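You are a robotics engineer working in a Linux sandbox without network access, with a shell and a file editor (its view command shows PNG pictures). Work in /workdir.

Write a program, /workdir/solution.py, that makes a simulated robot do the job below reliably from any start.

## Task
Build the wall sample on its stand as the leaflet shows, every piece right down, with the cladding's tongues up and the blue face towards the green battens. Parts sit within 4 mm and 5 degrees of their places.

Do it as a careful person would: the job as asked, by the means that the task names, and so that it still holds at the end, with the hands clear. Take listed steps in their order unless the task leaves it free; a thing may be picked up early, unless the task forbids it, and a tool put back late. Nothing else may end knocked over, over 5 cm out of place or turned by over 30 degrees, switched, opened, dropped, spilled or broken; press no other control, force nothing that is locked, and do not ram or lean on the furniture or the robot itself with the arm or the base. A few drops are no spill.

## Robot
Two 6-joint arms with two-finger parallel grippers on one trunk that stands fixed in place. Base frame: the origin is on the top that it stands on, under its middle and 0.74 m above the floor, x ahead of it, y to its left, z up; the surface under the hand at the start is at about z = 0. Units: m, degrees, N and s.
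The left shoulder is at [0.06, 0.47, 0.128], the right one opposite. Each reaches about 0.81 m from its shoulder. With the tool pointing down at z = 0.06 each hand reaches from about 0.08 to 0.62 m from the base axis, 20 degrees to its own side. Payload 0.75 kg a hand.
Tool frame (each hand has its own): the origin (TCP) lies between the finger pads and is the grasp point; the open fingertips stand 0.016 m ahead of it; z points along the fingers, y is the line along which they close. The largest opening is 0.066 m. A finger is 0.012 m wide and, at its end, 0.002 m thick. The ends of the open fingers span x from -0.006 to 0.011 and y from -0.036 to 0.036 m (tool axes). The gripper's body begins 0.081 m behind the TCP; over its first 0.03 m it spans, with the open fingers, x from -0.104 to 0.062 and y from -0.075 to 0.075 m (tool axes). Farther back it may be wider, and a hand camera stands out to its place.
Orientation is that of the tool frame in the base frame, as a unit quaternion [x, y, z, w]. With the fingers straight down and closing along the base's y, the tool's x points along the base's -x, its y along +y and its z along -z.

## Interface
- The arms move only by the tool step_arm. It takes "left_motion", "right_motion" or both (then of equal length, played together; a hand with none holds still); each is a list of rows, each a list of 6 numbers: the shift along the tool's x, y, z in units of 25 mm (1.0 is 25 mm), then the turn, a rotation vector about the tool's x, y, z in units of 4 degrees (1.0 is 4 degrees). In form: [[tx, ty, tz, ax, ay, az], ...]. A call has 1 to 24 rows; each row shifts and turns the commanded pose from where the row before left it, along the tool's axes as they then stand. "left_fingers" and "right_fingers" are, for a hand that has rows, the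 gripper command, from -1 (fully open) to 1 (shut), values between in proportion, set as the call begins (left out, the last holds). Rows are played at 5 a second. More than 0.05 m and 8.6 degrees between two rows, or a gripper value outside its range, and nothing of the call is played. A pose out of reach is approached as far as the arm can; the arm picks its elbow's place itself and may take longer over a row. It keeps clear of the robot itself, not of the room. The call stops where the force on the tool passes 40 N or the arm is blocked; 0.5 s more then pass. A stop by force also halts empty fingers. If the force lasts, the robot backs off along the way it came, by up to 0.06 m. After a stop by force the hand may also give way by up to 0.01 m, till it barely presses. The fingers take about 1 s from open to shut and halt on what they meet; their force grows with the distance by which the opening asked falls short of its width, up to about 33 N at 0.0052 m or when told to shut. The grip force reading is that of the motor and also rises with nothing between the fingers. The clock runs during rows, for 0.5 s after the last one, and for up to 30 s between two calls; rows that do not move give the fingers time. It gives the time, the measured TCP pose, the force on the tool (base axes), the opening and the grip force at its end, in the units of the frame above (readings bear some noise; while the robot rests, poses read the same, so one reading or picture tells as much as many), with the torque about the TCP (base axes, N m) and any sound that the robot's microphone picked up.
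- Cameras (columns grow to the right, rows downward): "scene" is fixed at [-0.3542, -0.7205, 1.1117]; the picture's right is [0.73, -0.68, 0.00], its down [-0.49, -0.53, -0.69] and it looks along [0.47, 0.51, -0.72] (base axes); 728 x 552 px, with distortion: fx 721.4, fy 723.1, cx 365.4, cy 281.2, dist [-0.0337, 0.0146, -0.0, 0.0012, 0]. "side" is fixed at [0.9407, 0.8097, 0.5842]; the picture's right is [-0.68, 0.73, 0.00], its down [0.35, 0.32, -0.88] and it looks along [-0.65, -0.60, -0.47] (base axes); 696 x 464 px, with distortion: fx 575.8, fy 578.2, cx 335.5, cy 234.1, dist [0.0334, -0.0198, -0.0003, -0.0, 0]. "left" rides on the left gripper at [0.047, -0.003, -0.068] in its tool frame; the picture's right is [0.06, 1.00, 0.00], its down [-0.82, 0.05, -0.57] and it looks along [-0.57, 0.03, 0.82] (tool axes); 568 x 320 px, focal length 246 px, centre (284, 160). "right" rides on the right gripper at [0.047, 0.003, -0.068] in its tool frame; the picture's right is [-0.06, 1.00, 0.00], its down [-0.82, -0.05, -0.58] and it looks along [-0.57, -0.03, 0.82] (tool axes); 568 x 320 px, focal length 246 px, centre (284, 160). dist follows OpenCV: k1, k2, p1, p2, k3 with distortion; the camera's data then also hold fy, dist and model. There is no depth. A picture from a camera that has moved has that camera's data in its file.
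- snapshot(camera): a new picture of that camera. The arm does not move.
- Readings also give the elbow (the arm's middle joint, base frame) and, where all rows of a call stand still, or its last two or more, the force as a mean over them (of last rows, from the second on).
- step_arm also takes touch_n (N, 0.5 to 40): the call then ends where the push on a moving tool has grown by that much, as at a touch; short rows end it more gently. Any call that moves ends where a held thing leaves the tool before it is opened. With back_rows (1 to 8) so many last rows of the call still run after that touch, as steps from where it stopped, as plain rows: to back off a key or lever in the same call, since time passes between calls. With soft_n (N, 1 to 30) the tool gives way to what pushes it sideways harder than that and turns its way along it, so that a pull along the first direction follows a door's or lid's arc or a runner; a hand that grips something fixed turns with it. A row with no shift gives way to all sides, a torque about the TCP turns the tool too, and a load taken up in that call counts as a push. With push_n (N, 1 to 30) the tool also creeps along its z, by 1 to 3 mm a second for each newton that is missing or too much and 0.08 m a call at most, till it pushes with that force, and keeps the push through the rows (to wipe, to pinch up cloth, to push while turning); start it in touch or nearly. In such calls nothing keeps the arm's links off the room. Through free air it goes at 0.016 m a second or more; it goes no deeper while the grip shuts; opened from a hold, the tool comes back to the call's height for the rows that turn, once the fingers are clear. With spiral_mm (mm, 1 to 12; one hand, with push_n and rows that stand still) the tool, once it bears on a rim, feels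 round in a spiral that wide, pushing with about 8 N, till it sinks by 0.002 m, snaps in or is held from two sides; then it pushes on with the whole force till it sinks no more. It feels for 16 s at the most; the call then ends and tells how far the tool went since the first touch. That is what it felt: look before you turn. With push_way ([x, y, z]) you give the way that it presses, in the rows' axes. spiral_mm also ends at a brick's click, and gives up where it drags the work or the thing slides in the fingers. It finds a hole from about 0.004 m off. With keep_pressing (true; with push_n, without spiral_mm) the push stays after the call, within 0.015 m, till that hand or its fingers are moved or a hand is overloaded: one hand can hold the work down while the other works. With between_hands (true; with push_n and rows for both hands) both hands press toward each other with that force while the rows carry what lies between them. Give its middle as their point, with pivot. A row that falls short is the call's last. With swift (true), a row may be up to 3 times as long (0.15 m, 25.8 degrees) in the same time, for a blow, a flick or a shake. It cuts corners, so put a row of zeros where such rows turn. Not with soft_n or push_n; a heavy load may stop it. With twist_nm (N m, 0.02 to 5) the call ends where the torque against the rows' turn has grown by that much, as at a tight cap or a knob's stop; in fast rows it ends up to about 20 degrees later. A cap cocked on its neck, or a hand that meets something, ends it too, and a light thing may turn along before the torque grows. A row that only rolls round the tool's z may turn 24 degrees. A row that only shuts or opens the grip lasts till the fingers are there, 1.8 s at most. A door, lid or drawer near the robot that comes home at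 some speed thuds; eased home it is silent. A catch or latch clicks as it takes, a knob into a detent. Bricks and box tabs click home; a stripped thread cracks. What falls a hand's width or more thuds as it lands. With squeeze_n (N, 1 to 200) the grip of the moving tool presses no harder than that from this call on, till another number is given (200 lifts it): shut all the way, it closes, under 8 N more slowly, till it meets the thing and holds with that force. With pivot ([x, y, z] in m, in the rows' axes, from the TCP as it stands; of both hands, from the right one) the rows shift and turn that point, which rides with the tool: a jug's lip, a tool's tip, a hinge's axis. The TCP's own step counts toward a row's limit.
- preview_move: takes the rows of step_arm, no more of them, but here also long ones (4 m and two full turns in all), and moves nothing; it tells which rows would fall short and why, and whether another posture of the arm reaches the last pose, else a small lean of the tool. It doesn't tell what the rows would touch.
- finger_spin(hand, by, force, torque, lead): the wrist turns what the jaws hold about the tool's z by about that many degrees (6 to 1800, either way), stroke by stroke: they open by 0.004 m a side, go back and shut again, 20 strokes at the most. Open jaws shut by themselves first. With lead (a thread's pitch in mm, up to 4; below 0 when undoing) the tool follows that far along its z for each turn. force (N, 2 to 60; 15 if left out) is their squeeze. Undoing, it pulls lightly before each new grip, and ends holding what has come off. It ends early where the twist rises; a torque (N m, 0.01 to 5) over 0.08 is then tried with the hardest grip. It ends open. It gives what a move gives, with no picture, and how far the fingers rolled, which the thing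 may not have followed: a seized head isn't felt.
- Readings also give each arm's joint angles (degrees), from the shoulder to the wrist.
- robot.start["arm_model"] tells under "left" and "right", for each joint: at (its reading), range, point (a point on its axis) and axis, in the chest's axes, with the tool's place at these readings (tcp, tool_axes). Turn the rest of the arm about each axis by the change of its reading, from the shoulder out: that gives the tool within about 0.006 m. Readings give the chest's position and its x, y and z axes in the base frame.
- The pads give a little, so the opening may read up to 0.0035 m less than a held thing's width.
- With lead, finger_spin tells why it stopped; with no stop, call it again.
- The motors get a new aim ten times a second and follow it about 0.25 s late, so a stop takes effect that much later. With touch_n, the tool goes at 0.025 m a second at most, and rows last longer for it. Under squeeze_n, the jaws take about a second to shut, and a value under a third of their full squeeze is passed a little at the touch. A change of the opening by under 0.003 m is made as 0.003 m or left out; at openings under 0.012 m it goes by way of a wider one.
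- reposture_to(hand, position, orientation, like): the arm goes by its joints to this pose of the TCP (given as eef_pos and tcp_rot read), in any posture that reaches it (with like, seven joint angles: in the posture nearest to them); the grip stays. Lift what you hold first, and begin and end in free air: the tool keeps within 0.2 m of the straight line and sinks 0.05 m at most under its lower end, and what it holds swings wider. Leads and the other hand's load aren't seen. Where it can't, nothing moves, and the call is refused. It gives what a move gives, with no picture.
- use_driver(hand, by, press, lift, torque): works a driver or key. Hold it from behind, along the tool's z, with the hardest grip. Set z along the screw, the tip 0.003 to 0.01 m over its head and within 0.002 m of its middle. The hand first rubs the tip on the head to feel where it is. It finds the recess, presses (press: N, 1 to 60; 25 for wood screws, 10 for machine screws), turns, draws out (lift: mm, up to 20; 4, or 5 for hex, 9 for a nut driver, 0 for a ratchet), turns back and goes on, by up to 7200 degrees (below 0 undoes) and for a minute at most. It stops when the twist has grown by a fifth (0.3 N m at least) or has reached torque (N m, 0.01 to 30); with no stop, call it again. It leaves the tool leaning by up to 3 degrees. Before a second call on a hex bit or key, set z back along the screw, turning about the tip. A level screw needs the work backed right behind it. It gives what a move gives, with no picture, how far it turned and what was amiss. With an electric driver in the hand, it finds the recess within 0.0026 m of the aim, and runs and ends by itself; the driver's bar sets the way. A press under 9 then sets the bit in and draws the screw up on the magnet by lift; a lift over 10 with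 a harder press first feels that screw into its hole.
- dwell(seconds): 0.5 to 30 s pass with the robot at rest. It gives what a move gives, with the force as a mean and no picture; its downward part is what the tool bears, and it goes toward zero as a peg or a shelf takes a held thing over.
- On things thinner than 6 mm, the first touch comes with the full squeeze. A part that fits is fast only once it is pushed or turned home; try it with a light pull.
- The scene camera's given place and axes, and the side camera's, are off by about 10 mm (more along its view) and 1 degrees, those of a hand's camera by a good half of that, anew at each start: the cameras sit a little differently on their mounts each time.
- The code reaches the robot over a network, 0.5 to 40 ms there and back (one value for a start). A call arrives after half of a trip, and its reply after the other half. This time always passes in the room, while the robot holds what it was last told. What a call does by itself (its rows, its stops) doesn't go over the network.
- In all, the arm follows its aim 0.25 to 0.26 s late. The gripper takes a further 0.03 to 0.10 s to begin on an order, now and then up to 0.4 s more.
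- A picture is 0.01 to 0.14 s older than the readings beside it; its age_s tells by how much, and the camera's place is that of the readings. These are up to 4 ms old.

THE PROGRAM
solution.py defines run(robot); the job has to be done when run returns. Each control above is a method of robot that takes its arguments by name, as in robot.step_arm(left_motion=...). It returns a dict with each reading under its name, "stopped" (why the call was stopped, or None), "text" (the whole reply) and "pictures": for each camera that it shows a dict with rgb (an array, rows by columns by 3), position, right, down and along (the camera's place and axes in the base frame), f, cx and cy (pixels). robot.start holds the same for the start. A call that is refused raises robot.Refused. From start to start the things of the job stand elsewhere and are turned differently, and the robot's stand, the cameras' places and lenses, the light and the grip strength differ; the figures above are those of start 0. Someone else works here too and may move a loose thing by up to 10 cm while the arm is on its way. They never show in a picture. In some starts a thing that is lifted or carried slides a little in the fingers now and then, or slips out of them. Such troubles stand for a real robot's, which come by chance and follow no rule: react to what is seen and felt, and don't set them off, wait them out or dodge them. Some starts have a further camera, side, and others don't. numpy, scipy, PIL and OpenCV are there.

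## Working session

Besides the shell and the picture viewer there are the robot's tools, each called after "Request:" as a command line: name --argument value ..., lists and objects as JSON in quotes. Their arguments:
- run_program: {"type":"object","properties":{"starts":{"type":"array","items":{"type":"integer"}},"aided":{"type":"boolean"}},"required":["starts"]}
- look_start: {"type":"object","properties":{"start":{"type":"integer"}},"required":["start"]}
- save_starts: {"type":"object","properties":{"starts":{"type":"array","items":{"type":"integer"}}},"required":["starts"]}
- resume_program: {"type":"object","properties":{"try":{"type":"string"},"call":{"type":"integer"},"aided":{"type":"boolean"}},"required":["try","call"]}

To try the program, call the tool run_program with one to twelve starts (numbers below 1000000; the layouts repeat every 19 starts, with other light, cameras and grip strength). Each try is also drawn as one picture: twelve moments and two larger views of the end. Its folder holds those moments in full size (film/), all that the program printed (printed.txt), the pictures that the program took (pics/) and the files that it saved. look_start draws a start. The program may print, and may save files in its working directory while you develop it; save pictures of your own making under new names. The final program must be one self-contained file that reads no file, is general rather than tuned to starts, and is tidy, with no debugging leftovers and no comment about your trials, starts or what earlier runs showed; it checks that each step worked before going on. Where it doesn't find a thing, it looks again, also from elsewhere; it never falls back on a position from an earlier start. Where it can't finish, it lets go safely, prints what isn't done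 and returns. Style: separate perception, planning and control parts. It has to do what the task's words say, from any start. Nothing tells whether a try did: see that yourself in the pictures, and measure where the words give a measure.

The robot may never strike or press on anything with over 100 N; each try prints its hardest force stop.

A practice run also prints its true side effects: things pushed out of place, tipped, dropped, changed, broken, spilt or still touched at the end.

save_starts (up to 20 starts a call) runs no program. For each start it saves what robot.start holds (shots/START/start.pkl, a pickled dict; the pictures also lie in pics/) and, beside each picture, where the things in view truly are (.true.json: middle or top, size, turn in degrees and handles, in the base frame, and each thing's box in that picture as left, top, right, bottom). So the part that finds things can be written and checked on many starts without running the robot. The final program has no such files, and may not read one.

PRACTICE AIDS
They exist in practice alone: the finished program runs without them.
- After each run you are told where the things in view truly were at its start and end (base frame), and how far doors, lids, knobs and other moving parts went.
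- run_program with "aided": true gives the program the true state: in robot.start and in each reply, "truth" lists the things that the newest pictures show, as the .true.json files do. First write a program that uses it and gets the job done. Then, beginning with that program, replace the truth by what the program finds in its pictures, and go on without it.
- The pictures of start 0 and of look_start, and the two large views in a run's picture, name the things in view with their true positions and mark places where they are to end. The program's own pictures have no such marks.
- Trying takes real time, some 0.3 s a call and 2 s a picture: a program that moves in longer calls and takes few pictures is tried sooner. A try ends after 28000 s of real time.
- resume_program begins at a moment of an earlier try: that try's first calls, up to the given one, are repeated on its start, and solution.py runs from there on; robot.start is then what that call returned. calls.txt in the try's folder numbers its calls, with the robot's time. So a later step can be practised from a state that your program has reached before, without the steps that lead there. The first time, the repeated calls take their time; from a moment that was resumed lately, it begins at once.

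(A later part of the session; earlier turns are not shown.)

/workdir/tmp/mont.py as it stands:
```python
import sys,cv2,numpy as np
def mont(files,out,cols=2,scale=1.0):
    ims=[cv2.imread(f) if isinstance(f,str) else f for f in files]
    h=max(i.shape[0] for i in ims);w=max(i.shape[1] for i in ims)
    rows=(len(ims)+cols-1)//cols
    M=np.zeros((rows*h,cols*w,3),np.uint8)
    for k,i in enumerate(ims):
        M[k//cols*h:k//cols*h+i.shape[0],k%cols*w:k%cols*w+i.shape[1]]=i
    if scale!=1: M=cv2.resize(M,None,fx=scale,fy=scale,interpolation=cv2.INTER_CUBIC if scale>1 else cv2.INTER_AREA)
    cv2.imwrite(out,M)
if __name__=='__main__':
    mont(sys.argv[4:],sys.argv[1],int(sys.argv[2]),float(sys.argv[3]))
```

View /workdir/tmp/m1.png

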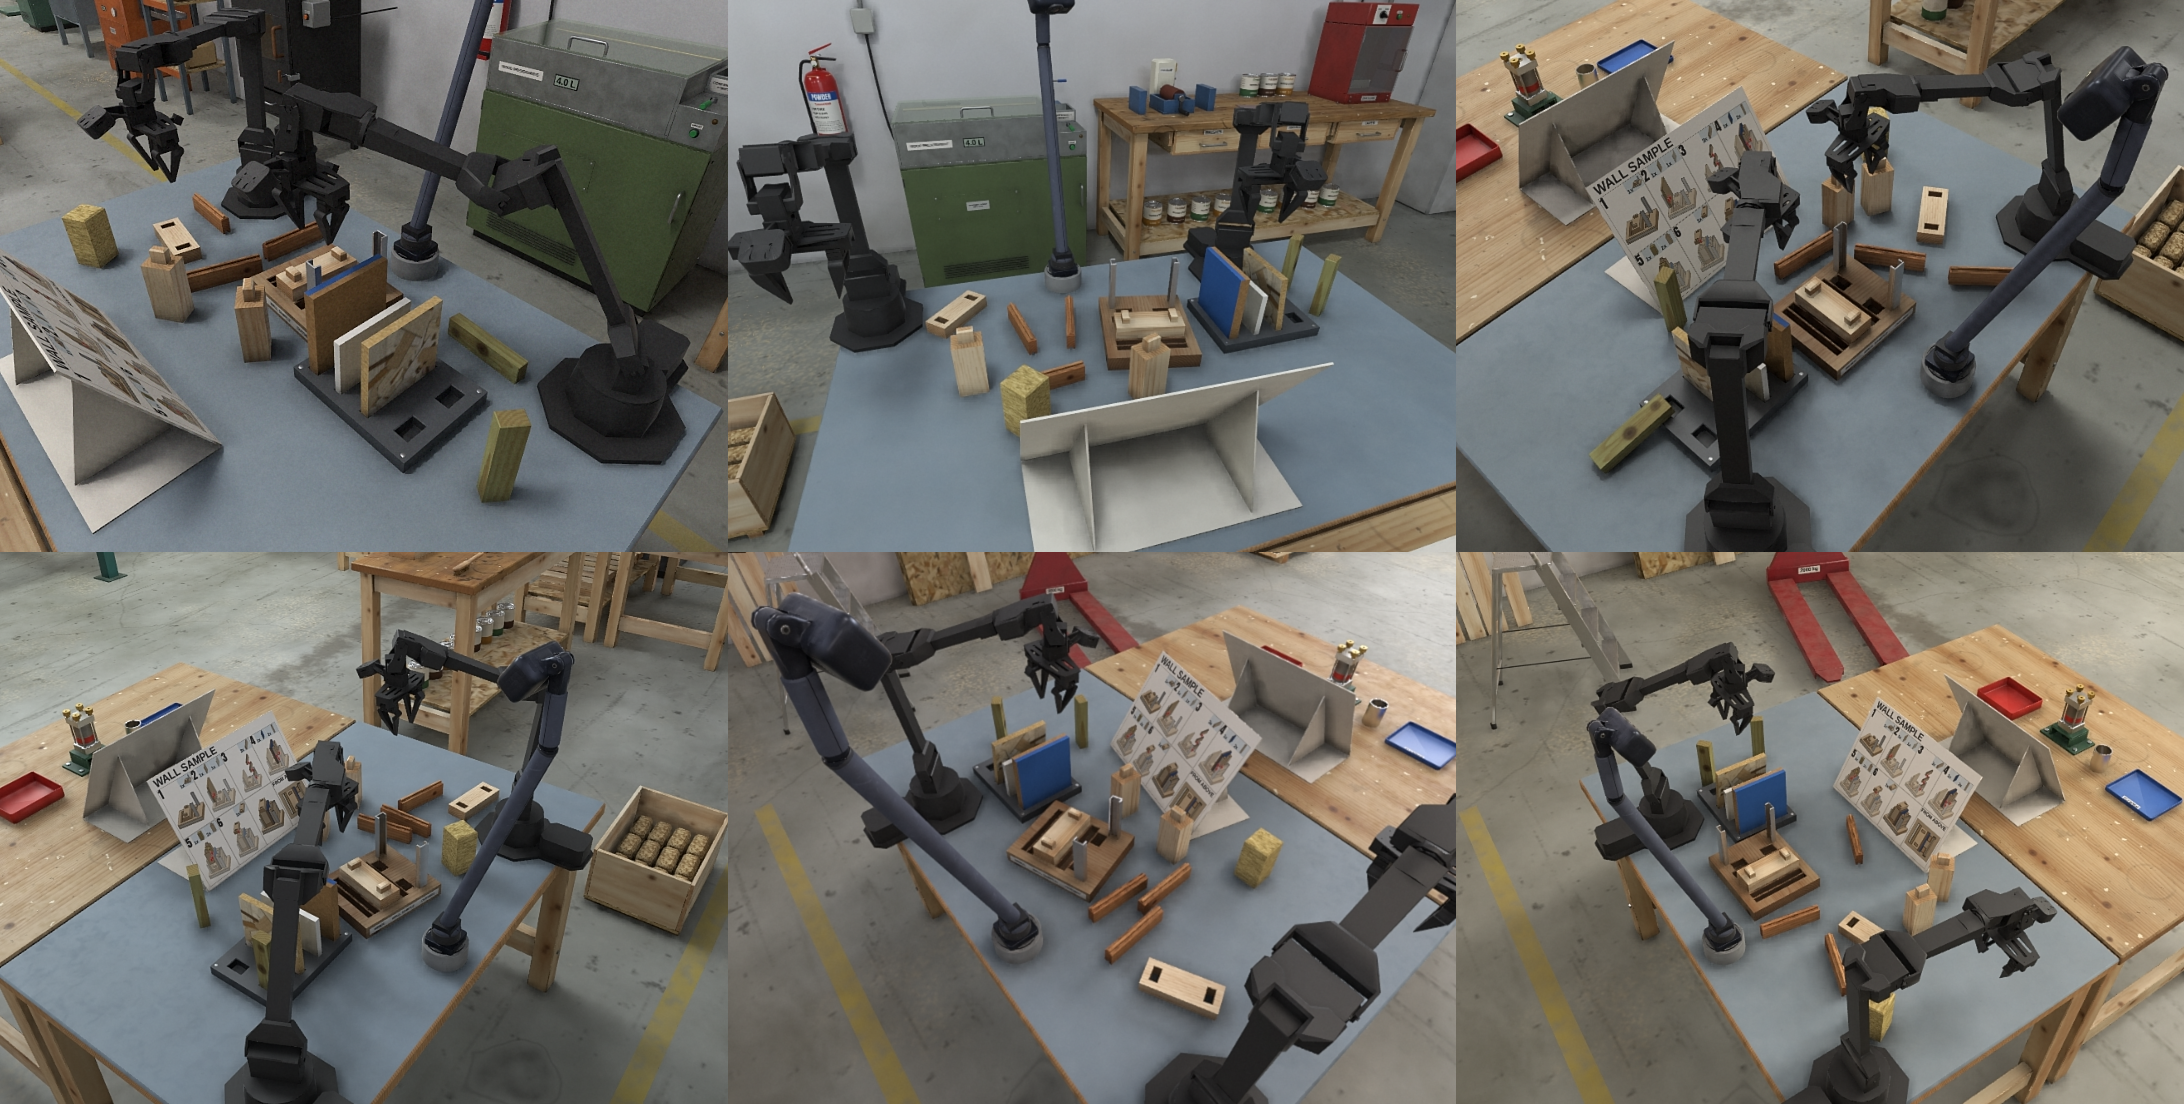

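View /workdir/tmp/m2.png

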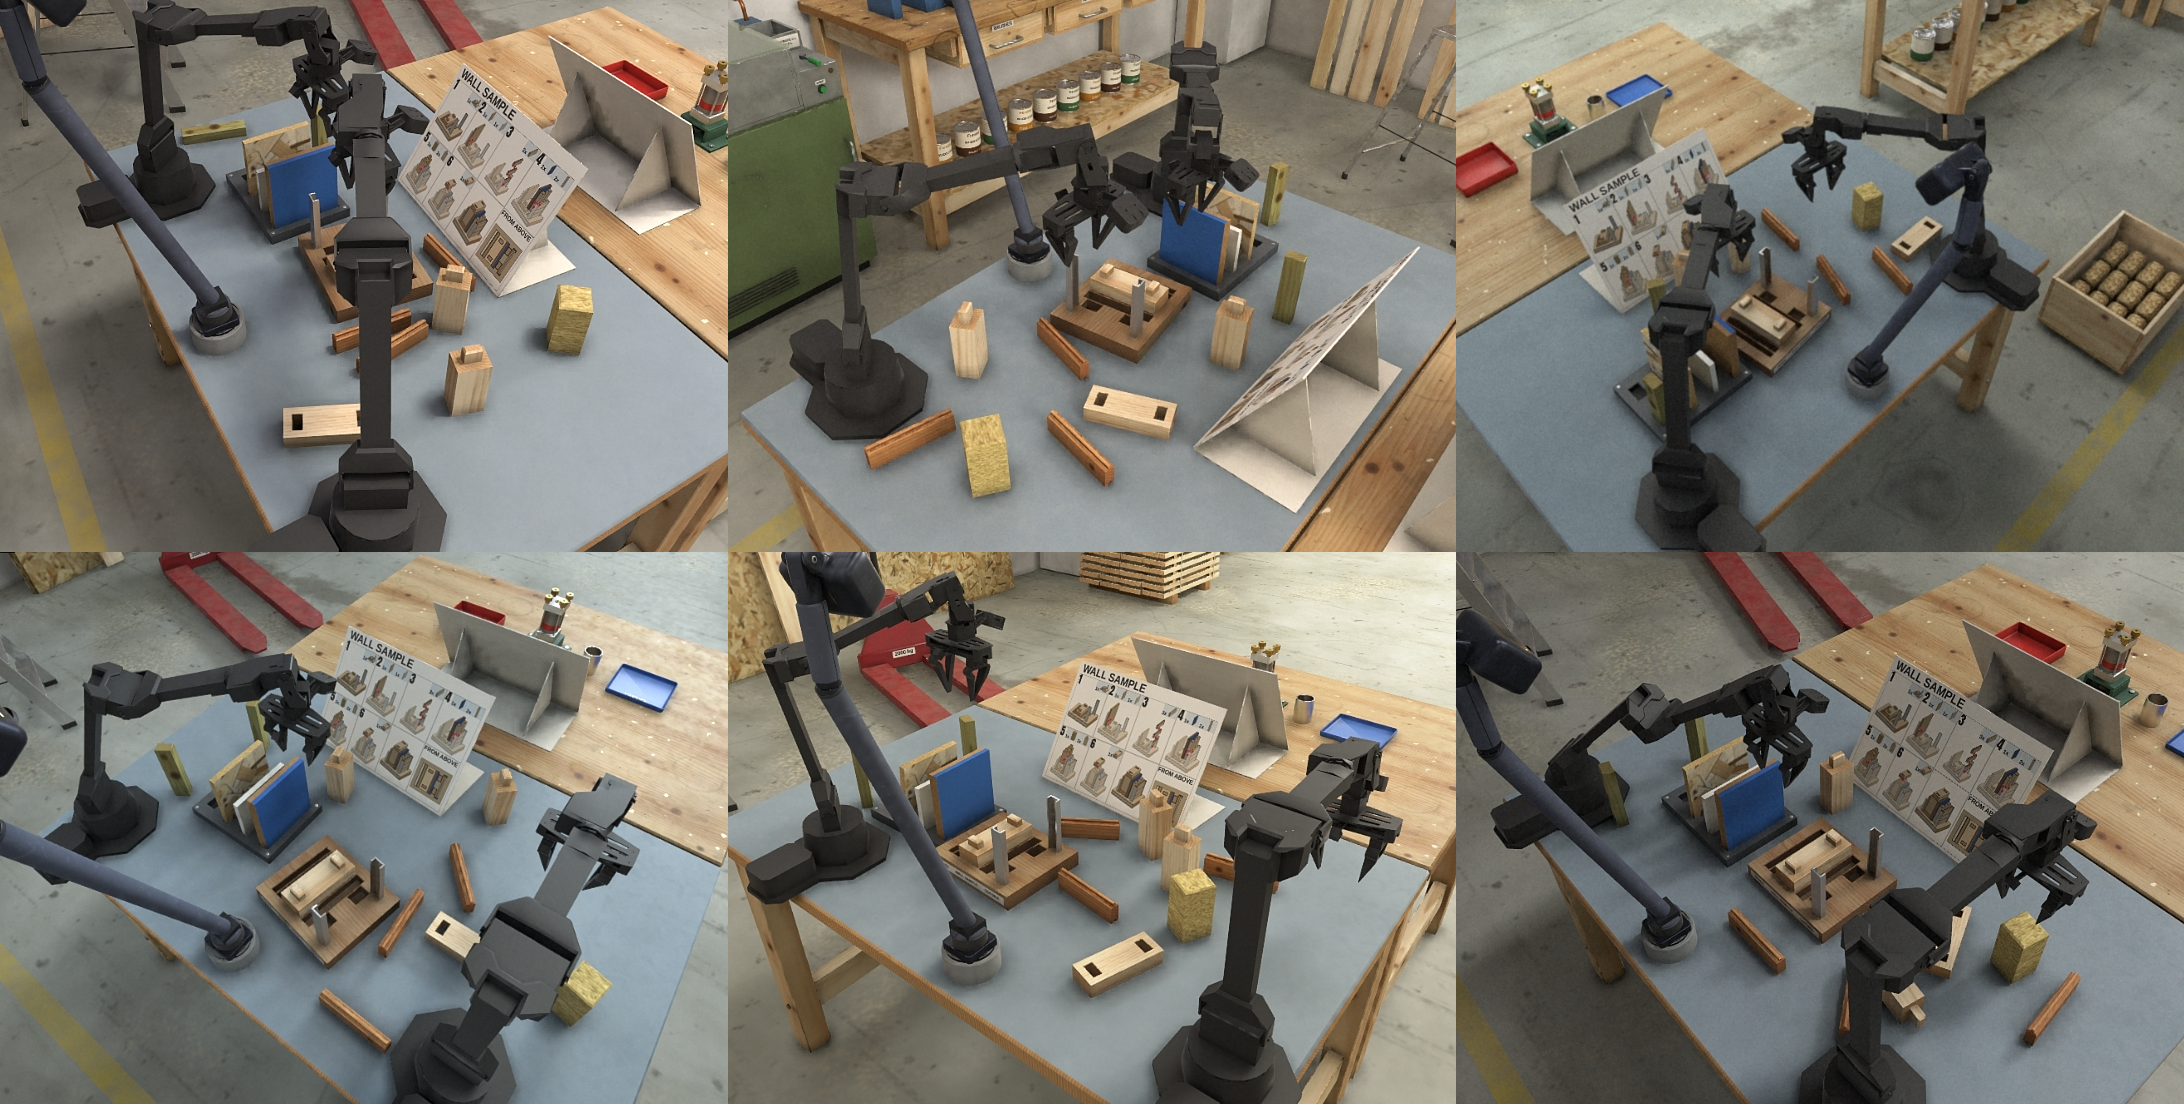

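View /workdir/tmp/m3.png

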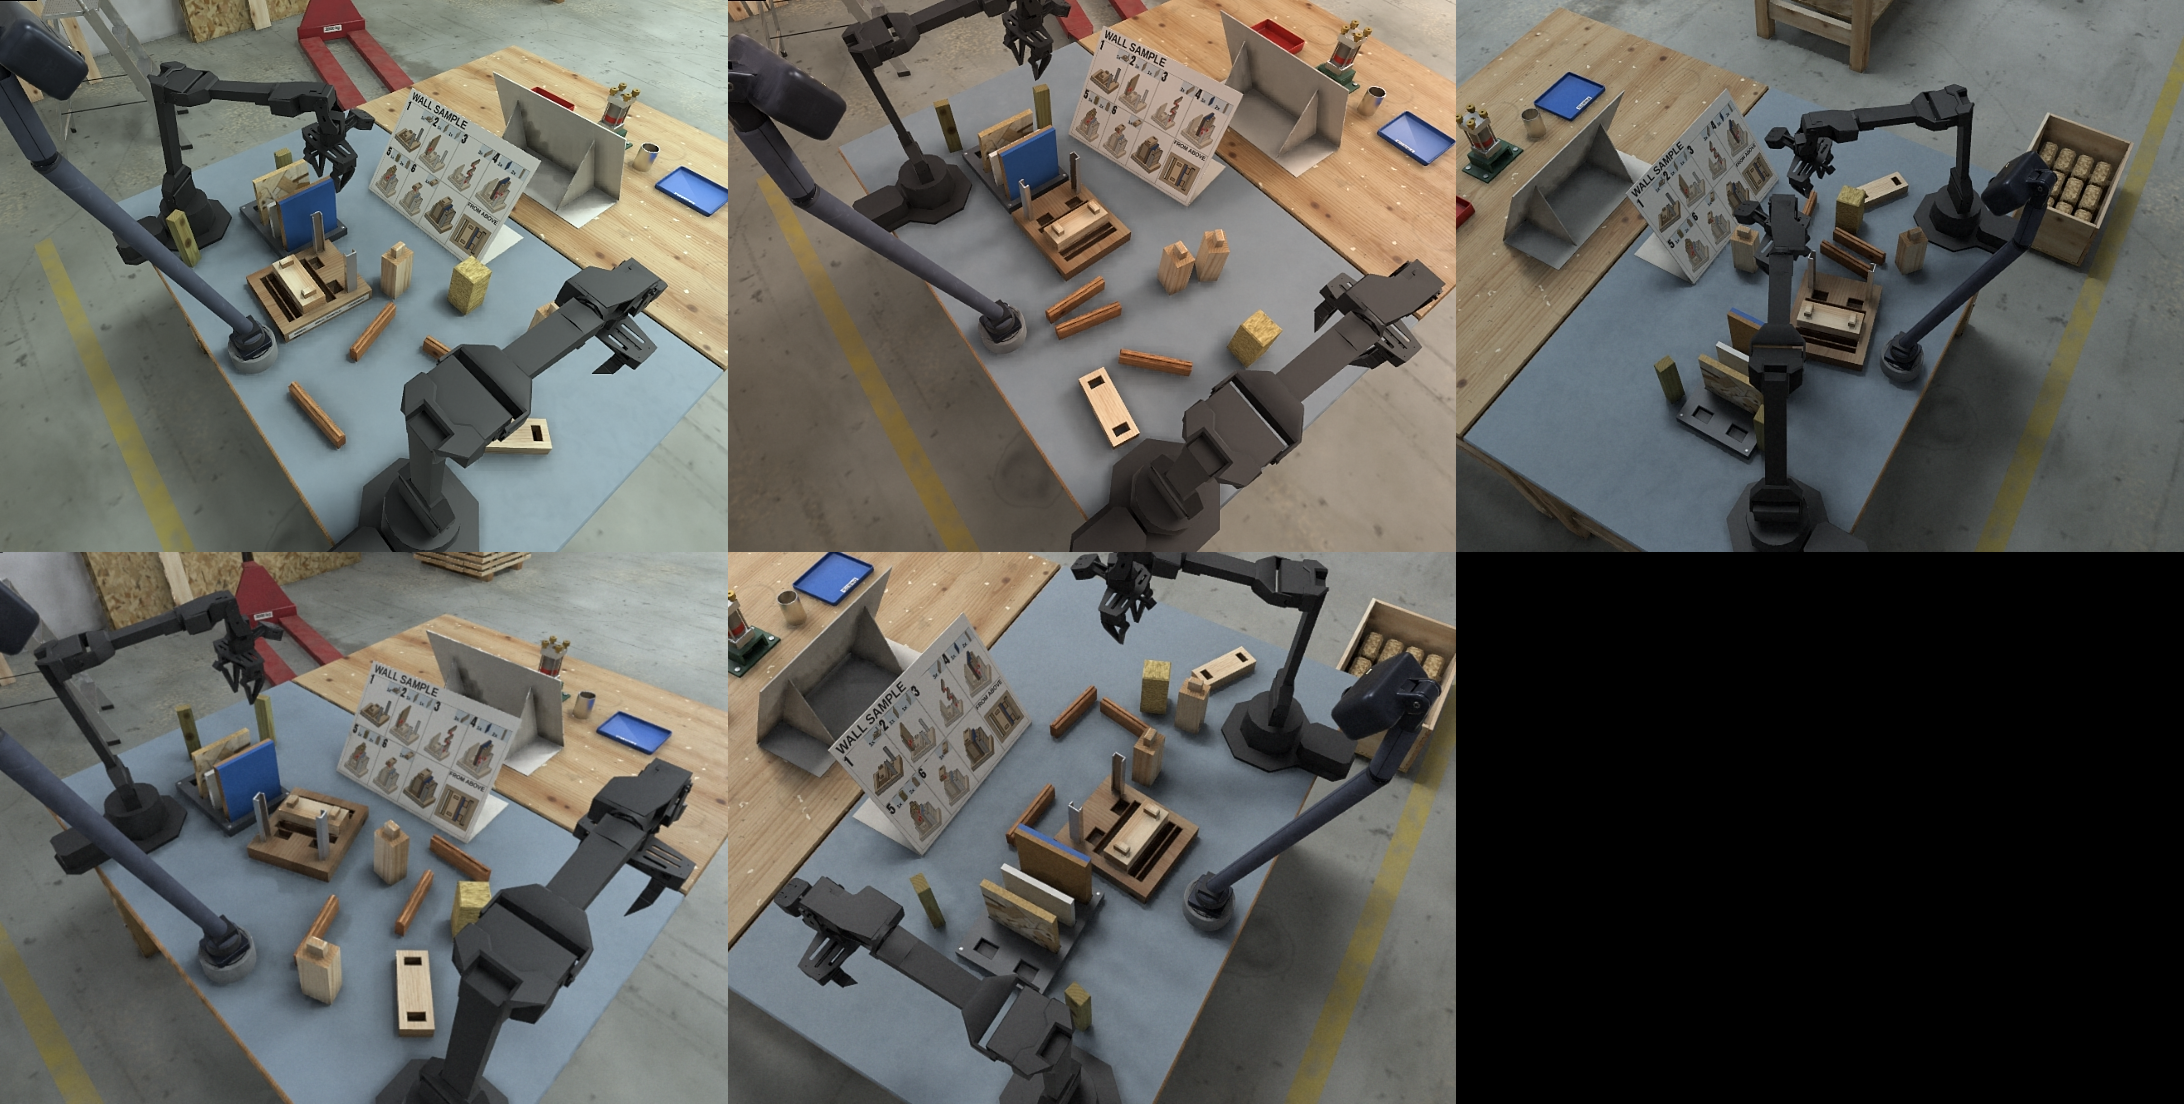

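```bash
cd /workdir; mkdir -p dev; cat > dev/kin0.py <<'E'
import numpy as np, pickle, time
from scipy.spatial.transform import Rotation as Rot
def rx(a): return Rot.from_rotvec([a,0,0]).as_matrix()
def ry(a): return Rot.from_rotvec([0,a,0]).as_matrix()
def rz(a): return Rot.from_rotvec([0,0,a]).as_matrix()
DOWN=np.diag([-1.,1,-1])
SH={'left':np.array([0.06,0.47,0.128]),'right':np.array([0.06,-0.47,0.128])}
CAMP={'left':np.array([0.047,-0.003,-0.068]),'right':np.array([0.047,0.003,-0.068])}
def camR(h):
    s=1 if h=='left' else -1
    M=np.array([[0.06*s,1,0],[-0.82,0.05*s,-0.57],[-0.57,0.03*s,0.82]]).T
    u,_,v=np.linalg.svd(M); return u@v
def look_pose(h,eye,target,down):
    z=np.array(target,float)-eye; z/=np.linalg.norm(z)
    y=np.array(down,float); y-=z*(y@z); y/=np.linalg.norm(y)
    Rc=np.c_[np.cross(y,z),y,z]
    R=Rc@camR(h).T
    return np.array(eye)-R@CAMP[h],R
def pose(r,h): return np.array(r[h+'_eef_pos']),Rot.from_quat(r[h+'_tcp_rot']).as_matrix()
def rows_between(p0,R0,p1,R1,step=0.03,ang=6.):
    rv=Rot.from_matrix(R0.T@R1).as_rotvec()
    n=int(max(1,np.ceil(np.linalg.norm(p1-p0)/step),np.ceil(np.degrees(np.linalg.norm(rv))/ang)))
    rows=[];R=R0
    for i in range(n):
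        rows.append(list(R.T@(p1-p0)/n/0.025)+list(np.degrees(rv)/n/4))
        R=R@Rot.from_rotvec(rv/n).as_matrix()
    return [[float(x) for x in r] for r in rows]
E
cat dev/kin0.py > solution.py; cat >> solution.py <<'E'
import os
def run(robot):
    print(os.getcwd(), os.listdir('.'), os.path.exists('/workdir/dev'), os.cpu_count())
    print([a for a in dir(robot) if not a.startswith('_')])
    r=robot.start
    log=[]
    def go(h,p,R):
        try:
            r=robot.reposture_to(hand=h,position=[float(x) for x in p],orientation=[float(x) for x in Rot.from_matrix(R).as_quat()])
        except robot.Refused as e:
            print('refused',e); return None
        pm,Rm=pose(r,h)
        print(h,'t',r['t'],'err',np.round((pm-p)*1000,1),np.round(np.degrees(Rot.from_matrix(Rm@R.T).as_rotvec()),1),r[h+'_joint angles'],r['stopped'],list(r['pictures']))
        return r
    r=robot.step_arm(left_motion=[[0,0,-1,0,0,0]]*3,right_motion=[[0,0,-1,0,0,0]]*3)
    print(r['text'],list(r['pictures']),list(r))
    go('right',np.array([0.3,-0.35,0.3]),DOWN)
    n=np.array([-0.85,0,0.52]); up=np.array([0.52,0,0.85])
    c=np.array([0.605,0.052,0.135])
    for h,ys in (('left',(0.15,0.05)),('right',(-0.05,-0.15))):
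        for y in ys:
            for u in (0.07,-0.01):
                t=c+[0,y,0]+up*u
                p,R=look_pose(h,t+n*0.17,t,up)
                if go(h,p,R):
                    s=robot.snapshot(camera=h); log.append(s)
        go(h,np.array([0.3,0.2 if h=='left' else -0.3,0.3]),DOWN)
    print(s['text'])
    c=np.array([0.242,0.025,0.04])
    go('left',np.array([0.3,0.4,0.3]),DOWN)
    h='right'
    for az in (0,45,90,135,180,-90):
      for el,d in ((55,0.27),(85,0.3)):
        a=np.radians(az);e=np.radians(el)
        f=np.array([np.cos(a),np.sin(a),0])
        eye=c-f*np.cos(e)*d+[0,0,np.sin(e)*d]
        p,R=look_pose(h,eye,c+f*0.04,f)
        if go(h,p,R):
            s=robot.snapshot(camera=h); log.append(s)
    pickle.dump(log,open('log.pkl','wb'))
E
```

```text
(no output)
```

Request:
run_program --starts '[3]' --aided true

```text
start 3: the program ran to its end; ended at 21 s after 32 calls; force stops 0; side effects: none; picture: runs/002_start3/film.png
truly, at the start (base frame, m): sample stand middle [0.242, 0.025, 0.079], turned -93.0 degrees; plasterboard piece middle [0.285, 0.27, 0.066], turned -90.0 degrees; strand board piece middle [0.285, 0.33, 0.085], turned -90.0 degrees; fibre board piece middle [0.285, 0.21, 0.092], turned -90.0 degrees; treated batten middle [0.338, 0.477, 0.028], turned 90.0 degrees; tenoned stud middle [0.427, -0.184, 0.074], turned 90.0 degrees; treated batten middle [0.476, 0.257, 0.079], turned 22.0 degrees; tenoned stud middle [0.392, -0.276, 0.074], turned -118.0 degrees; insulation block middle [0.518, -0.423, 0.06], turned 142.0 degrees; top plate middle [0.269, -0.328, 0.015], turned 31.0 degrees; cladding board middle [0.259, -0.156, 0.023], turned -61.0 degrees; cladding board middle [0.074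, -0.245, 0.023], turned -51.0 degrees; cladding board middle [0.401, -0.044, 0.023], turned 171.0 degrees; leaflet middle [0.618, 0.052, 0.133], turned -88.0 degrees
truly, at the end (base frame, m): sample stand middle [0.242, 0.025, 0.079], turned -93.0 degrees; plasterboard piece middle [0.285, 0.27, 0.066], turned -90.0 degrees; strand board piece middle [0.285, 0.33, 0.085], turned -90.0 degrees; fibre board piece middle [0.285, 0.21, 0.092], turned -90.0 degrees; treated batten middle [0.338, 0.477, 0.028], turned 90.0 degrees; tenoned stud middle [0.427, -0.184, 0.074], turned 90.0 degrees; treated batten middle [0.476, 0.257, 0.079], turned 22.0 degrees; tenoned stud middle [0.392, -0.276, 0.074], turned -118.0 degrees; insulation block middle [0.518, -0.423, 0.06], turned 142.0 degrees; top plate middle [0.269, -0.328, 0.015], turned 31.0 degrees; cladding board middle [0.259, -0.156, 0.023], turned -61.0 degrees; cladding board middle [0.074, -0.245, 0.023], turned -51.0 degrees; cladding board middle [0.401, -0.044, 0.023], turned 171.0 degrees; leaflet middle [0.618, 0.052, 0.133], turned -88.0 degrees
angles: [51.8, 19.7, 0.0, 49.0, 0.2, 112.5, 51.3]
right_elbow: [0.1569, -0.347, 0.39]
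left joints allow a turn about the tool's z of: [220.0, -120.0]
right joints allow a turn about the tool's z of: [120.0, -220.0]
chest position: [0.0001, -0.0, 0.1281]
chest axes: [[1.0, 0.0, 0.0], [0.0, 1.0, 0.0], [0.0, 0.0, 1.0]] [] ['stopped', 'text', 't', 'left_eef_pos', 'left_tcp_rot', 'left_force', 'left_wrist_torque', 'left_gripper_width', 'left_grip_force', 'left_joint angles', 'left_elbow', 'right_eef_pos', 'right_tcp_rot', 'right_force', 'right_wrist_torque', 'right_gripper_width', 'right_grip_force', 'right_joint angles', 'right_elbow', "left joints allow a turn about the tool's z of", "right joints allow a turn about the tool's z of", 'chest position', 'chest axes', 'truth', 'pictures']
right t 2.8 err [ 1.9  2.8 -4.1] [-0.5  1.   0.1] [26.8, -14.7, 0.0, 92.7, 0.1, 103.0, 26.7] None []
left t 4.1 err [ -2.2   0.9 -12.5] [0.5 1.9 0.4] [32.0, 33.9, 0.0, 42.9, -12.1, 85.2, 28.1] None []
left t 5.5 err [  1.2   1.8 -18.9] [1.2 2.  0.1] [34.5, 24.7, 0.0, 72.4, -14.5, 66.1, 35.0] None []
refused it found no way there; nothing moved
left t 6.8 err [ -2.4   2.4 -12.9] [ 1.1  1.3 -0.3] [43.6, 39.2, 0.0, 47.0, -16.3, 78.5, 40.8] None []
left t 8.3 err [ 5.3 -2.1 -8.9] [0.9 0.5 0.2] [48.0, 3.4, 0.0, 73.6, -0.2, 103.9, 48.3] None []
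refused it found no way there; nothing moved
refused it found no way there; nothing moved
refused it found no way there; nothing moved
right t 10.2 err [ -2.2  -2.8 -13.5] [-1.2  1.7  0. ] [43.8, 40.4, 0.0, 44.8, -16.2, 79.8, 40.9] None []
right t 12.0 err [ 2.7  2.6 -5.6] [-0.7  0.7 -0.2] [35.6, -9.8, 0.0, 88.2, -0.1, 102.7, 35.7] None []
taken
left t 13.4 err [ 2.  -1.7 -4. ] [ 0.3  0.7 -0.1] [16.6, -18.3, 0.0, 96.0, -0.1, 103.2, 16.4] None []
refused it found no way there; nothing moved
refused it found no way there; nothing moved
refused it found no way there; nothing moved
refused it found no way there; nothing moved
right t 15.1 err [-0.6 -3.9 -8.8] [-1.2  0.6 -0.4] [63.8, 11.0, 0.0, 83.2, 2.8, 81.2, -29.5] None []
refused it found no way there; nothing moved
right t 16.6 err [-2.7 -1.9 -9.8] [-1.3  0.6 -0.3] [56.8, 27.4, 0.0, 58.6, 6.1, 93.9, -80.8] None []
refused it found no way there; nothing moved
refused it found no way there; nothing moved
refused it found no way there; nothing moved
refused it found no way there; nothing moved
right t 20.5 err [  3.7  -0.  -23.6] [-2.6  0.8  0.2] [66.6, 24.5, 0.0, 56.6, 8.6, 81.1, 153.1] None []
```

```bash
cd /workdir; ls -R runs | head -60; head -30 runs/002_start3/printed.txt | cut -c1-400; cat runs/002_start3/calls.txt | cut -c1-200 | head -8
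```

```text
runs:
002_start3

runs/002_start3:
calls.txt
film
film.png
log.pkl
pics
printed.txt
solution.py

runs/002_start3/film:
00_0s.png
01_0s.png
02_5s.png
03_5s.png
04_5s.png
05_12s.png
06_12s.png
07_20s.png
08_20s.png
09_20s.png
10_21s.png
11_21s.png

runs/002_start3/pics:
000_left.json
000_left.png
000_right.json
000_right.png
000_scene.json
000_scene.png
000_side.json
000_side.png
004_left.json
004_left.png
007_left.json
007_left.png
010_left.json
010_left.png
016_right.json
016_right.png
025_right.json
025_right.png
028_right.json
028_right.png
035_right.json
035_right.png
/workdir/runs/002_start3 ['.link', 'solution.py', 'printed.txt', 'pics'] True 2
['Refused', 'start']
t: 1.2
left_eef_pos: [0.3251, 0.1389, 0.3007]
left_tcp_rot: [0.002, 1.0, 0.007, -0.005]
left_force: [-8.4, 10.8, -8.4]
left_wrist_torque: [-0.09, 0.03, 0.0]
left_gripper_width: 0.066
left_grip_force: 0.2
left_joint angles: [51.3, 17.4, 0.0, 52.4, 0.0, 111.3, 51.1]
left_elbow: [0.152, 0.356, 0.3971]
right_eef_pos: [0.3272, -0.13, 0.2997]
right_tcp_rot: [-0.003, 1.0, -0.007, -0.007]
right_force: [-8.9, -11.1, -9.8]
right_wrist_torque: [-0.03, -0.07, -0.02]
right_gripper_width: 0.066
right_grip_force: 0.0
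right_joint angles: [51.8, 19.7, 0.0, 49.0, 0.2, 112.5, 51.3]
right_elbow: [0.1569, -0.347, 0.39]
left joints allow a turn about the tool's z of: [220.0, -120.0]
right joints allow a turn about the tool's z of: [120.0, -220.0]
chest position: [0.0001, -0.0, 0.1281]
chest axes: [[1.0, 0.0, 0.0], [0.0, 1.0, 0.0], [0.0, 0.0, 1.0]] [] ['stopped', 'text', 't', 'left_eef_pos', 'left_tcp_rot', 'left_force', 'left_wrist_torque', 'left_gripper_width', 'left_grip_force', 'left_joint angles', 'left_elbow', 'right_eef_pos', 'right_tcp_rot', 'right_force', 'right_wrist_torque', 'right_gripper_width', 'right_grip_force', 'right_joint angles', 'right_elbow', "left joints a
right t 2.8 err [ 1.9  2.8 -4.1] [-0.5  1.   0.1] [26.8, -14.7, 0.0, 92.7, 0.1, 103.0, 26.7] None []
left t 4.1 err [ -2.2   0.9 -12.5] [0.5 1.9 0.4] [32.0, 33.9, 0.0, 42.9, -12.1, 85.2, 28.1] None []
left t 5.5 err [  1.2   1.8 -18.9] [1.2 2.  0.1] [34.5, 24.7, 0.0, 72.4, -14.5, 66.1, 35.0] None []
refused it found no way there; nothing moved
left t 6.8 err [ -2.4   2.4 -12.9] [ 1.1  1.3 -0.3] [43.6, 39.2, 0.0, 47.0, -16.3, 78.5, 40.8] None []
left t 8.3 err [ 5.3 -2.1 -8.9] [0.9 0.5 0.2] [48.0, 3.4, 0.0, 73.6, -0.2, 103.9, 48.3] None []
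refused it found no way there; nothing moved
1 1.2 s step_arm
2 2.8 s reposture_to
3 4.1 s reposture_to
4 4.1 s snapshot
5 5.5 s reposture_to
6 5.5 s snapshot
7 6.8 s reposture_to
8 6.8 s snapshot
```

```bash
cd /workdir; python3 - <<'E'
import cv2,sys
sys.path.insert(0,'tmp')
from mont import mont
P='runs/002_start3/pics/'
mont([cv2.imread(P+f+'.png')[::-1,::-1].copy() for f in ['004_left','007_left','010_left','016_right']],'tmp/a.png',2,1.7)
mont([cv2.imread(P+f+'.png')[::-1,::-1].copy() for f in ['025_right','028_right','035_right']],'tmp/b.png',2,1.7)
E
```

```text
(no output)
```

View /workdir/tmp/a.png

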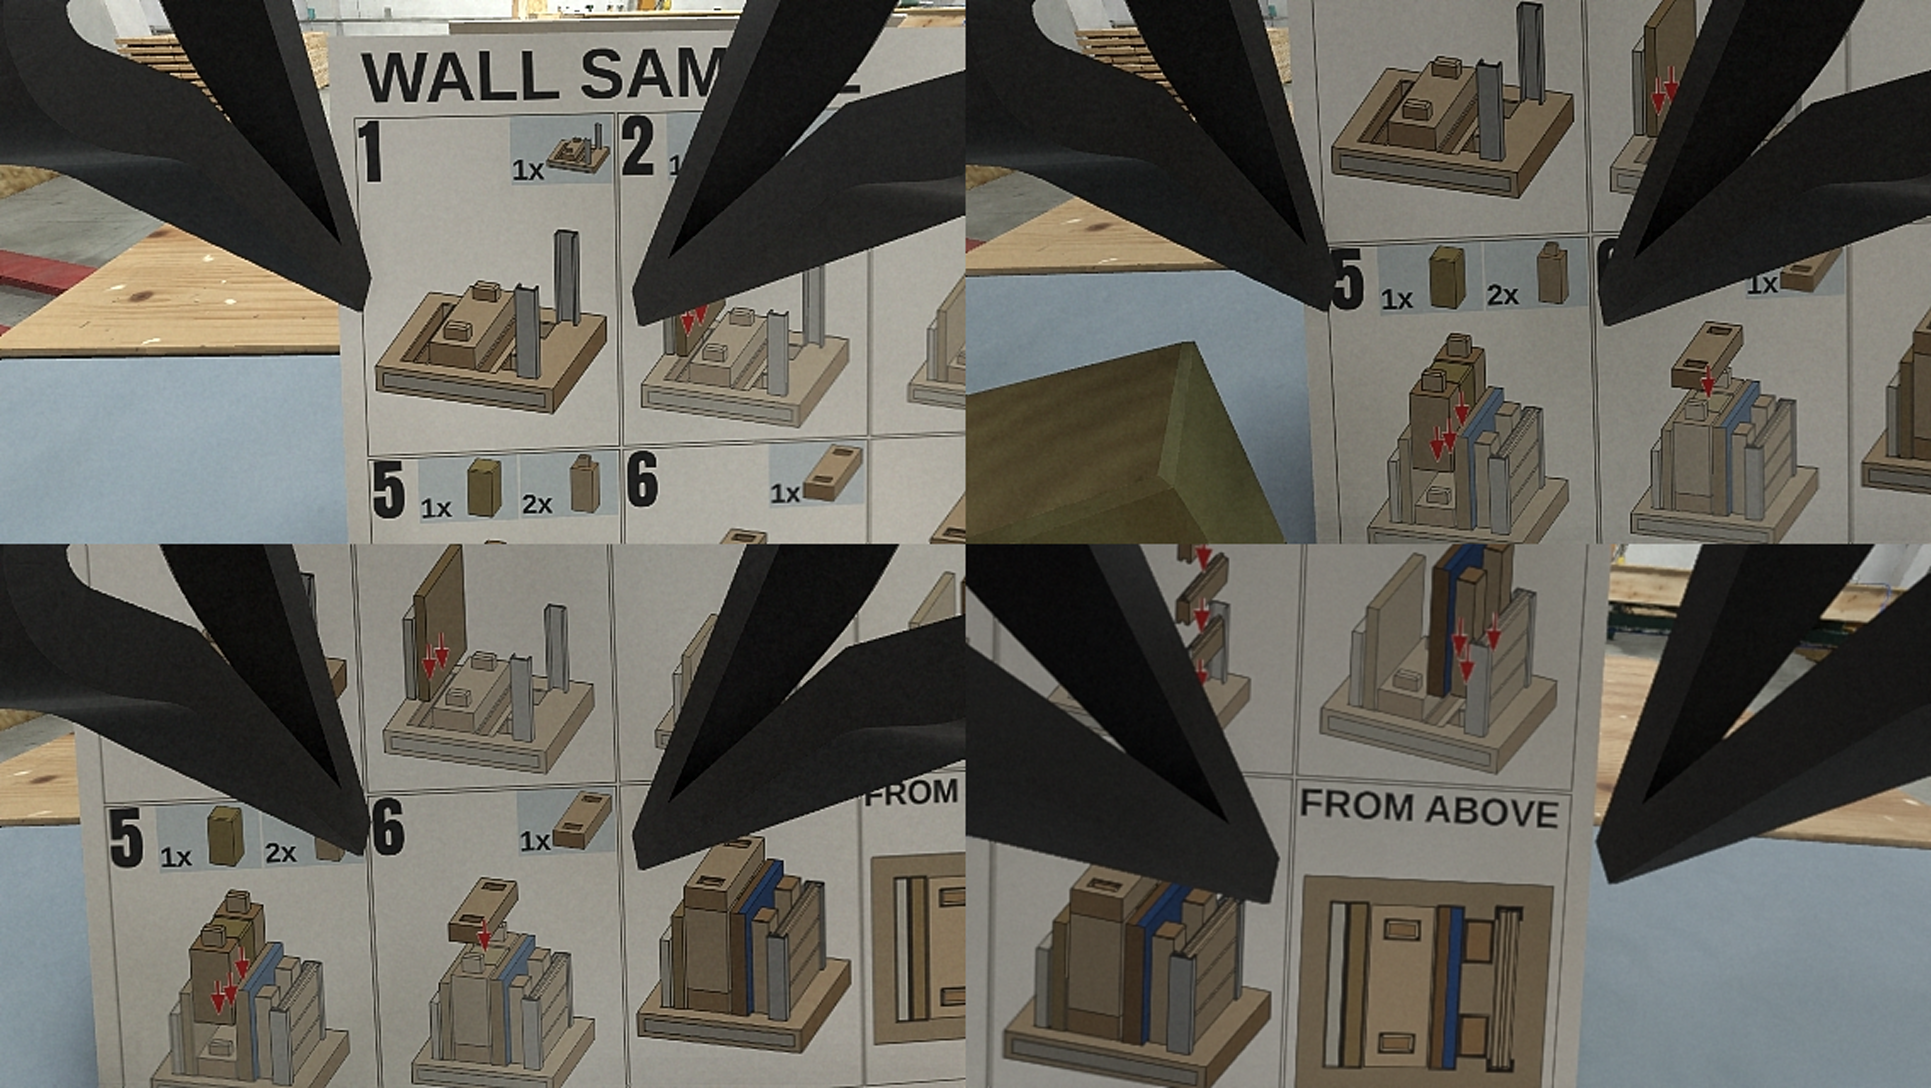

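View /workdir/tmp/b.png

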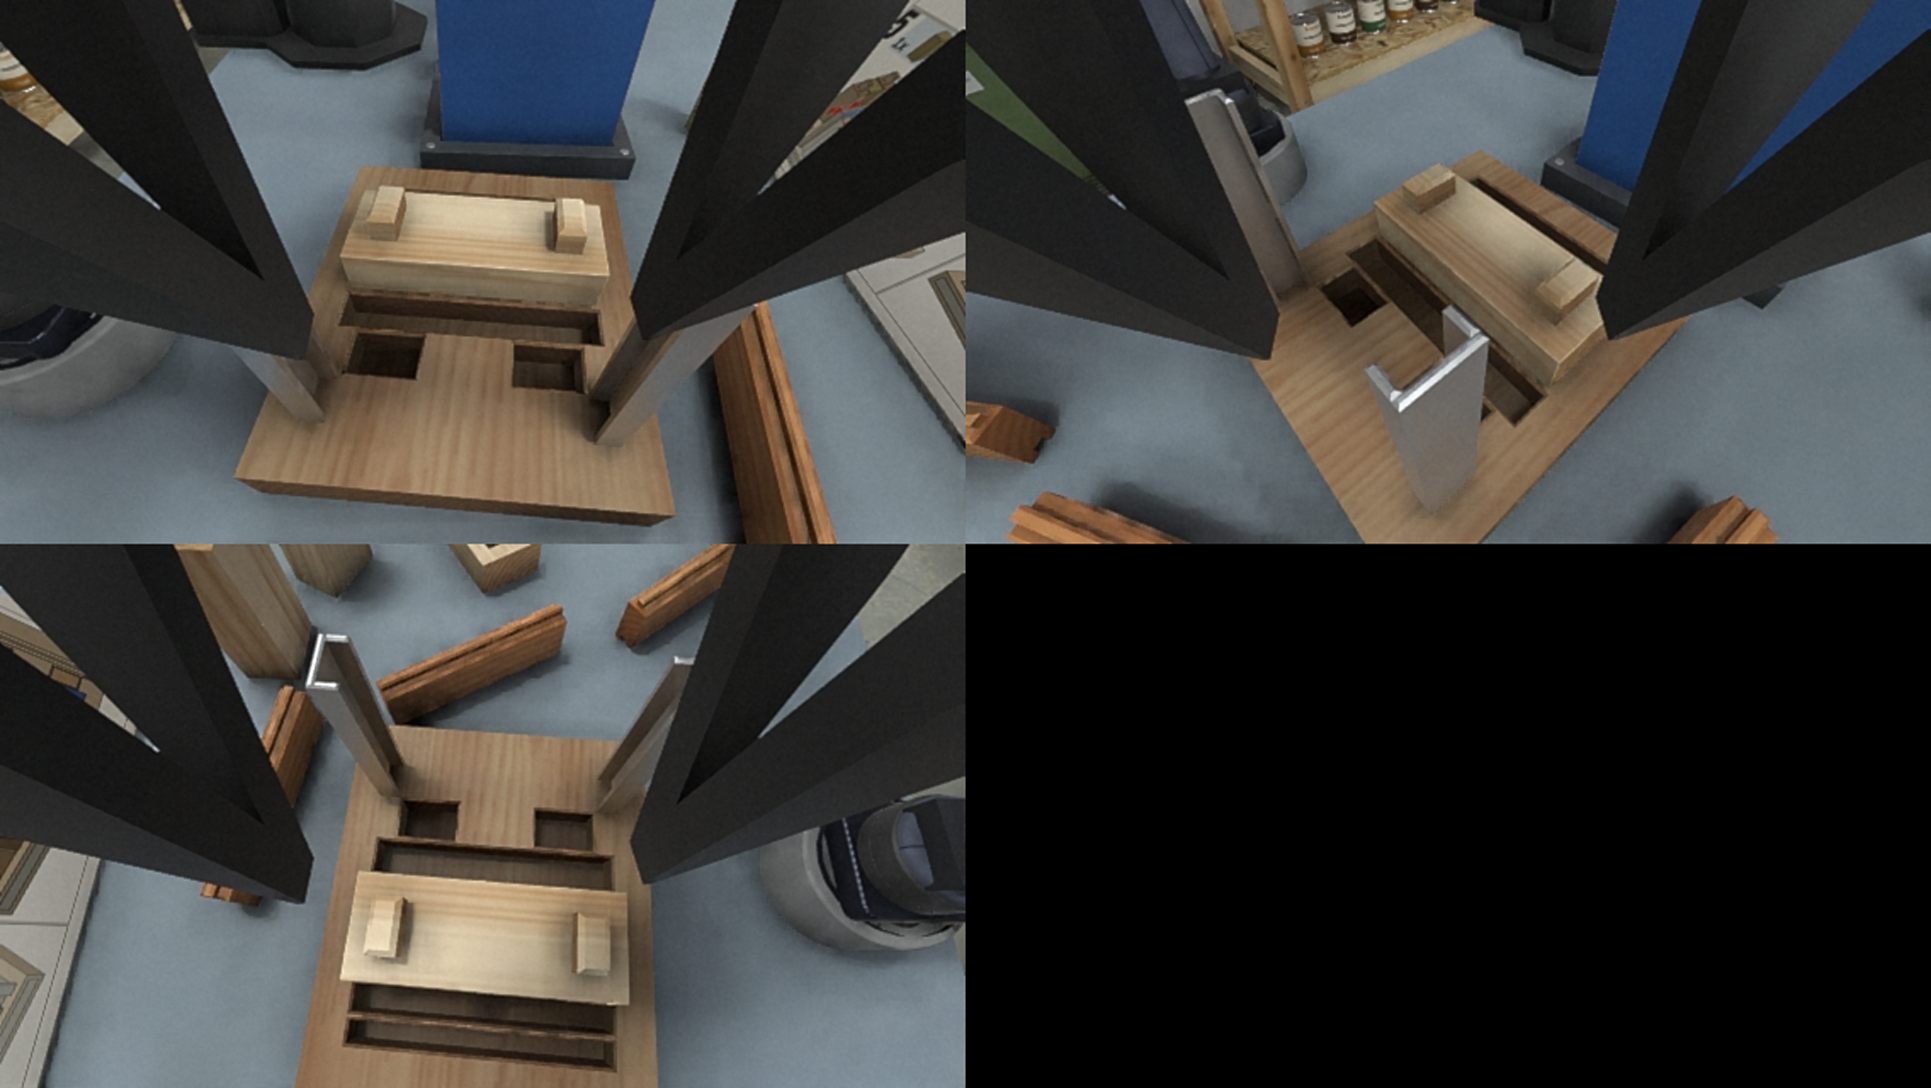

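```bash
cd /workdir
cat > dev/kin1.py <<'E'
from kin0 import *
SIDE={'left':-1.,'right':1.}
def fk(h,q):
    s=SIDE[h]
    R1=rz(s*q[0])@ry(q[1]); e=SH[h]+R1@[0.06,0,0.3]
    R3=R1@ry(q[2]); w=e+R3[:,2]*0.3
    R=R3@rz(s*q[3])@ry(q[4])@rz(s*q[5])
    return w+0.2*R[:,2],R
def ik(h,p,R):
    s=SIDE[h]
    w=p-0.2*R[:,2]-SH[h]
    phi=np.arctan2(w[1],w[0]); r=np.hypot(w[0],w[1]); d=np.linalg.norm(w)
    L1=np.hypot(0.06,0.3);L2=0.3;off=np.arctan2(0.06,0.3)
    c=(d*d-L1*L1-L2*L2)/(2*L1*L2)
    if abs(c)>1: return None
    b=np.arccos(c)
    a=np.arctan2(r,w[2])-np.arctan2(L2*np.sin(b),L1+L2*np.cos(b))
    q1=a-off;q2=b+off
    M=(rz(phi)@ry(q1+q2)).T@R
    q4=np.arccos(np.clip(M[2,2],-1,1)); q3=np.arctan2(M[1,2],M[0,2]); q5=np.arctan2(M[2,1],-M[2,0])
    return np.array([s*phi,q1,q2,s*q3,q4,s*q5])
def joints(r,h): return np.radians(np.delete(r[h+'_joint angles'],2))
class Arm:
    def __init__(s,robot,h):
        s.robot=robot;s.h=h;s.r=robot.start;s.p,s.R=pose(s.r,h)
    def step(s,p,R,hold=0,step=0.03,**k):
        rows=rows_between(s.p,s.R,p,R,step)+[[0.]*6]*hold
        for i in range(0,len(rows),24):
            s.r=s.robot.step_arm(**{s.h+'_motion':rows[i:i+24]},**k)
        s.p,s.R=np.array(p),R
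        return s.r
    def jmove(s,p,R,hold=0):
        q0=ik(s.h,s.p,s.R);q1=ik(s.h,p,R)
        n=int(np.abs(q1-q0).max()/np.radians(3))+1
        rows=[]
        for i in range(n):
            pp,RR=fk(s.h,q0+(q1-q0)*(i+1)/n)
            rows+=rows_between(s.p,s.R,pp,RR,0.045,8); s.p,s.R=pp,RR
        rows+=[[0.]*6]*hold
        for i in range(0,len(rows),24):
            s.r=s.robot.step_arm(**{s.h+'_motion':rows[i:i+24]})
            if s.r['stopped']: print('STOP',s.r['stopped'])
        return s.r
    def err(s):
        pm,Rm=pose(s.r,s.h)
        return np.round((pm-s.p)*1000,1),np.round(np.degrees(Rot.from_matrix(Rm@s.R.T).as_rotvec()),1),np.round(np.degrees(ik(s.h,pm,Rm)-ik(s.h,s.p,s.R)),2),s.r[s.h+'_force']
E
cat > solution.py <<'E'
import sys; sys.path.insert(0,'/workdir/dev')
from kin1 import *
def run(robot):
    A=Arm(robot,'right');h='right'
    print(np.degrees(ik(h,A.p,A.R)),robot.start[h+'_joint angles'])
    print(np.degrees(ik('left',*pose(robot.start,'left'))),robot.start['left_joint angles'])
    t0=time.time()
    for i in range(3):
        A.step(A.p,A.R,1); print('zero',*A.err())
    A.jmove(np.array([0.35,-0.3,0.3]),DOWN);print('move',*A.err())
    for i in range(3):
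        A.step(A.p,A.R,1); print('zero',*A.err())
    for ax in range(3):
        for sg in (1,-1):
            for i in range(8):
                d=np.zeros(3);d[ax]=0.002*sg
                A.step(A.p+d,A.R); print(ax,sg,np.round(np.array(A.r[h+'_eef_pos'])*1000,1),*A.err())
    print(time.time()-t0)
    t0=time.time()
    for c in ('scene','side','left','right'):
        robot.snapshot(camera=c); print(c,time.time()-t0)
E
```

```text
(no output)
```

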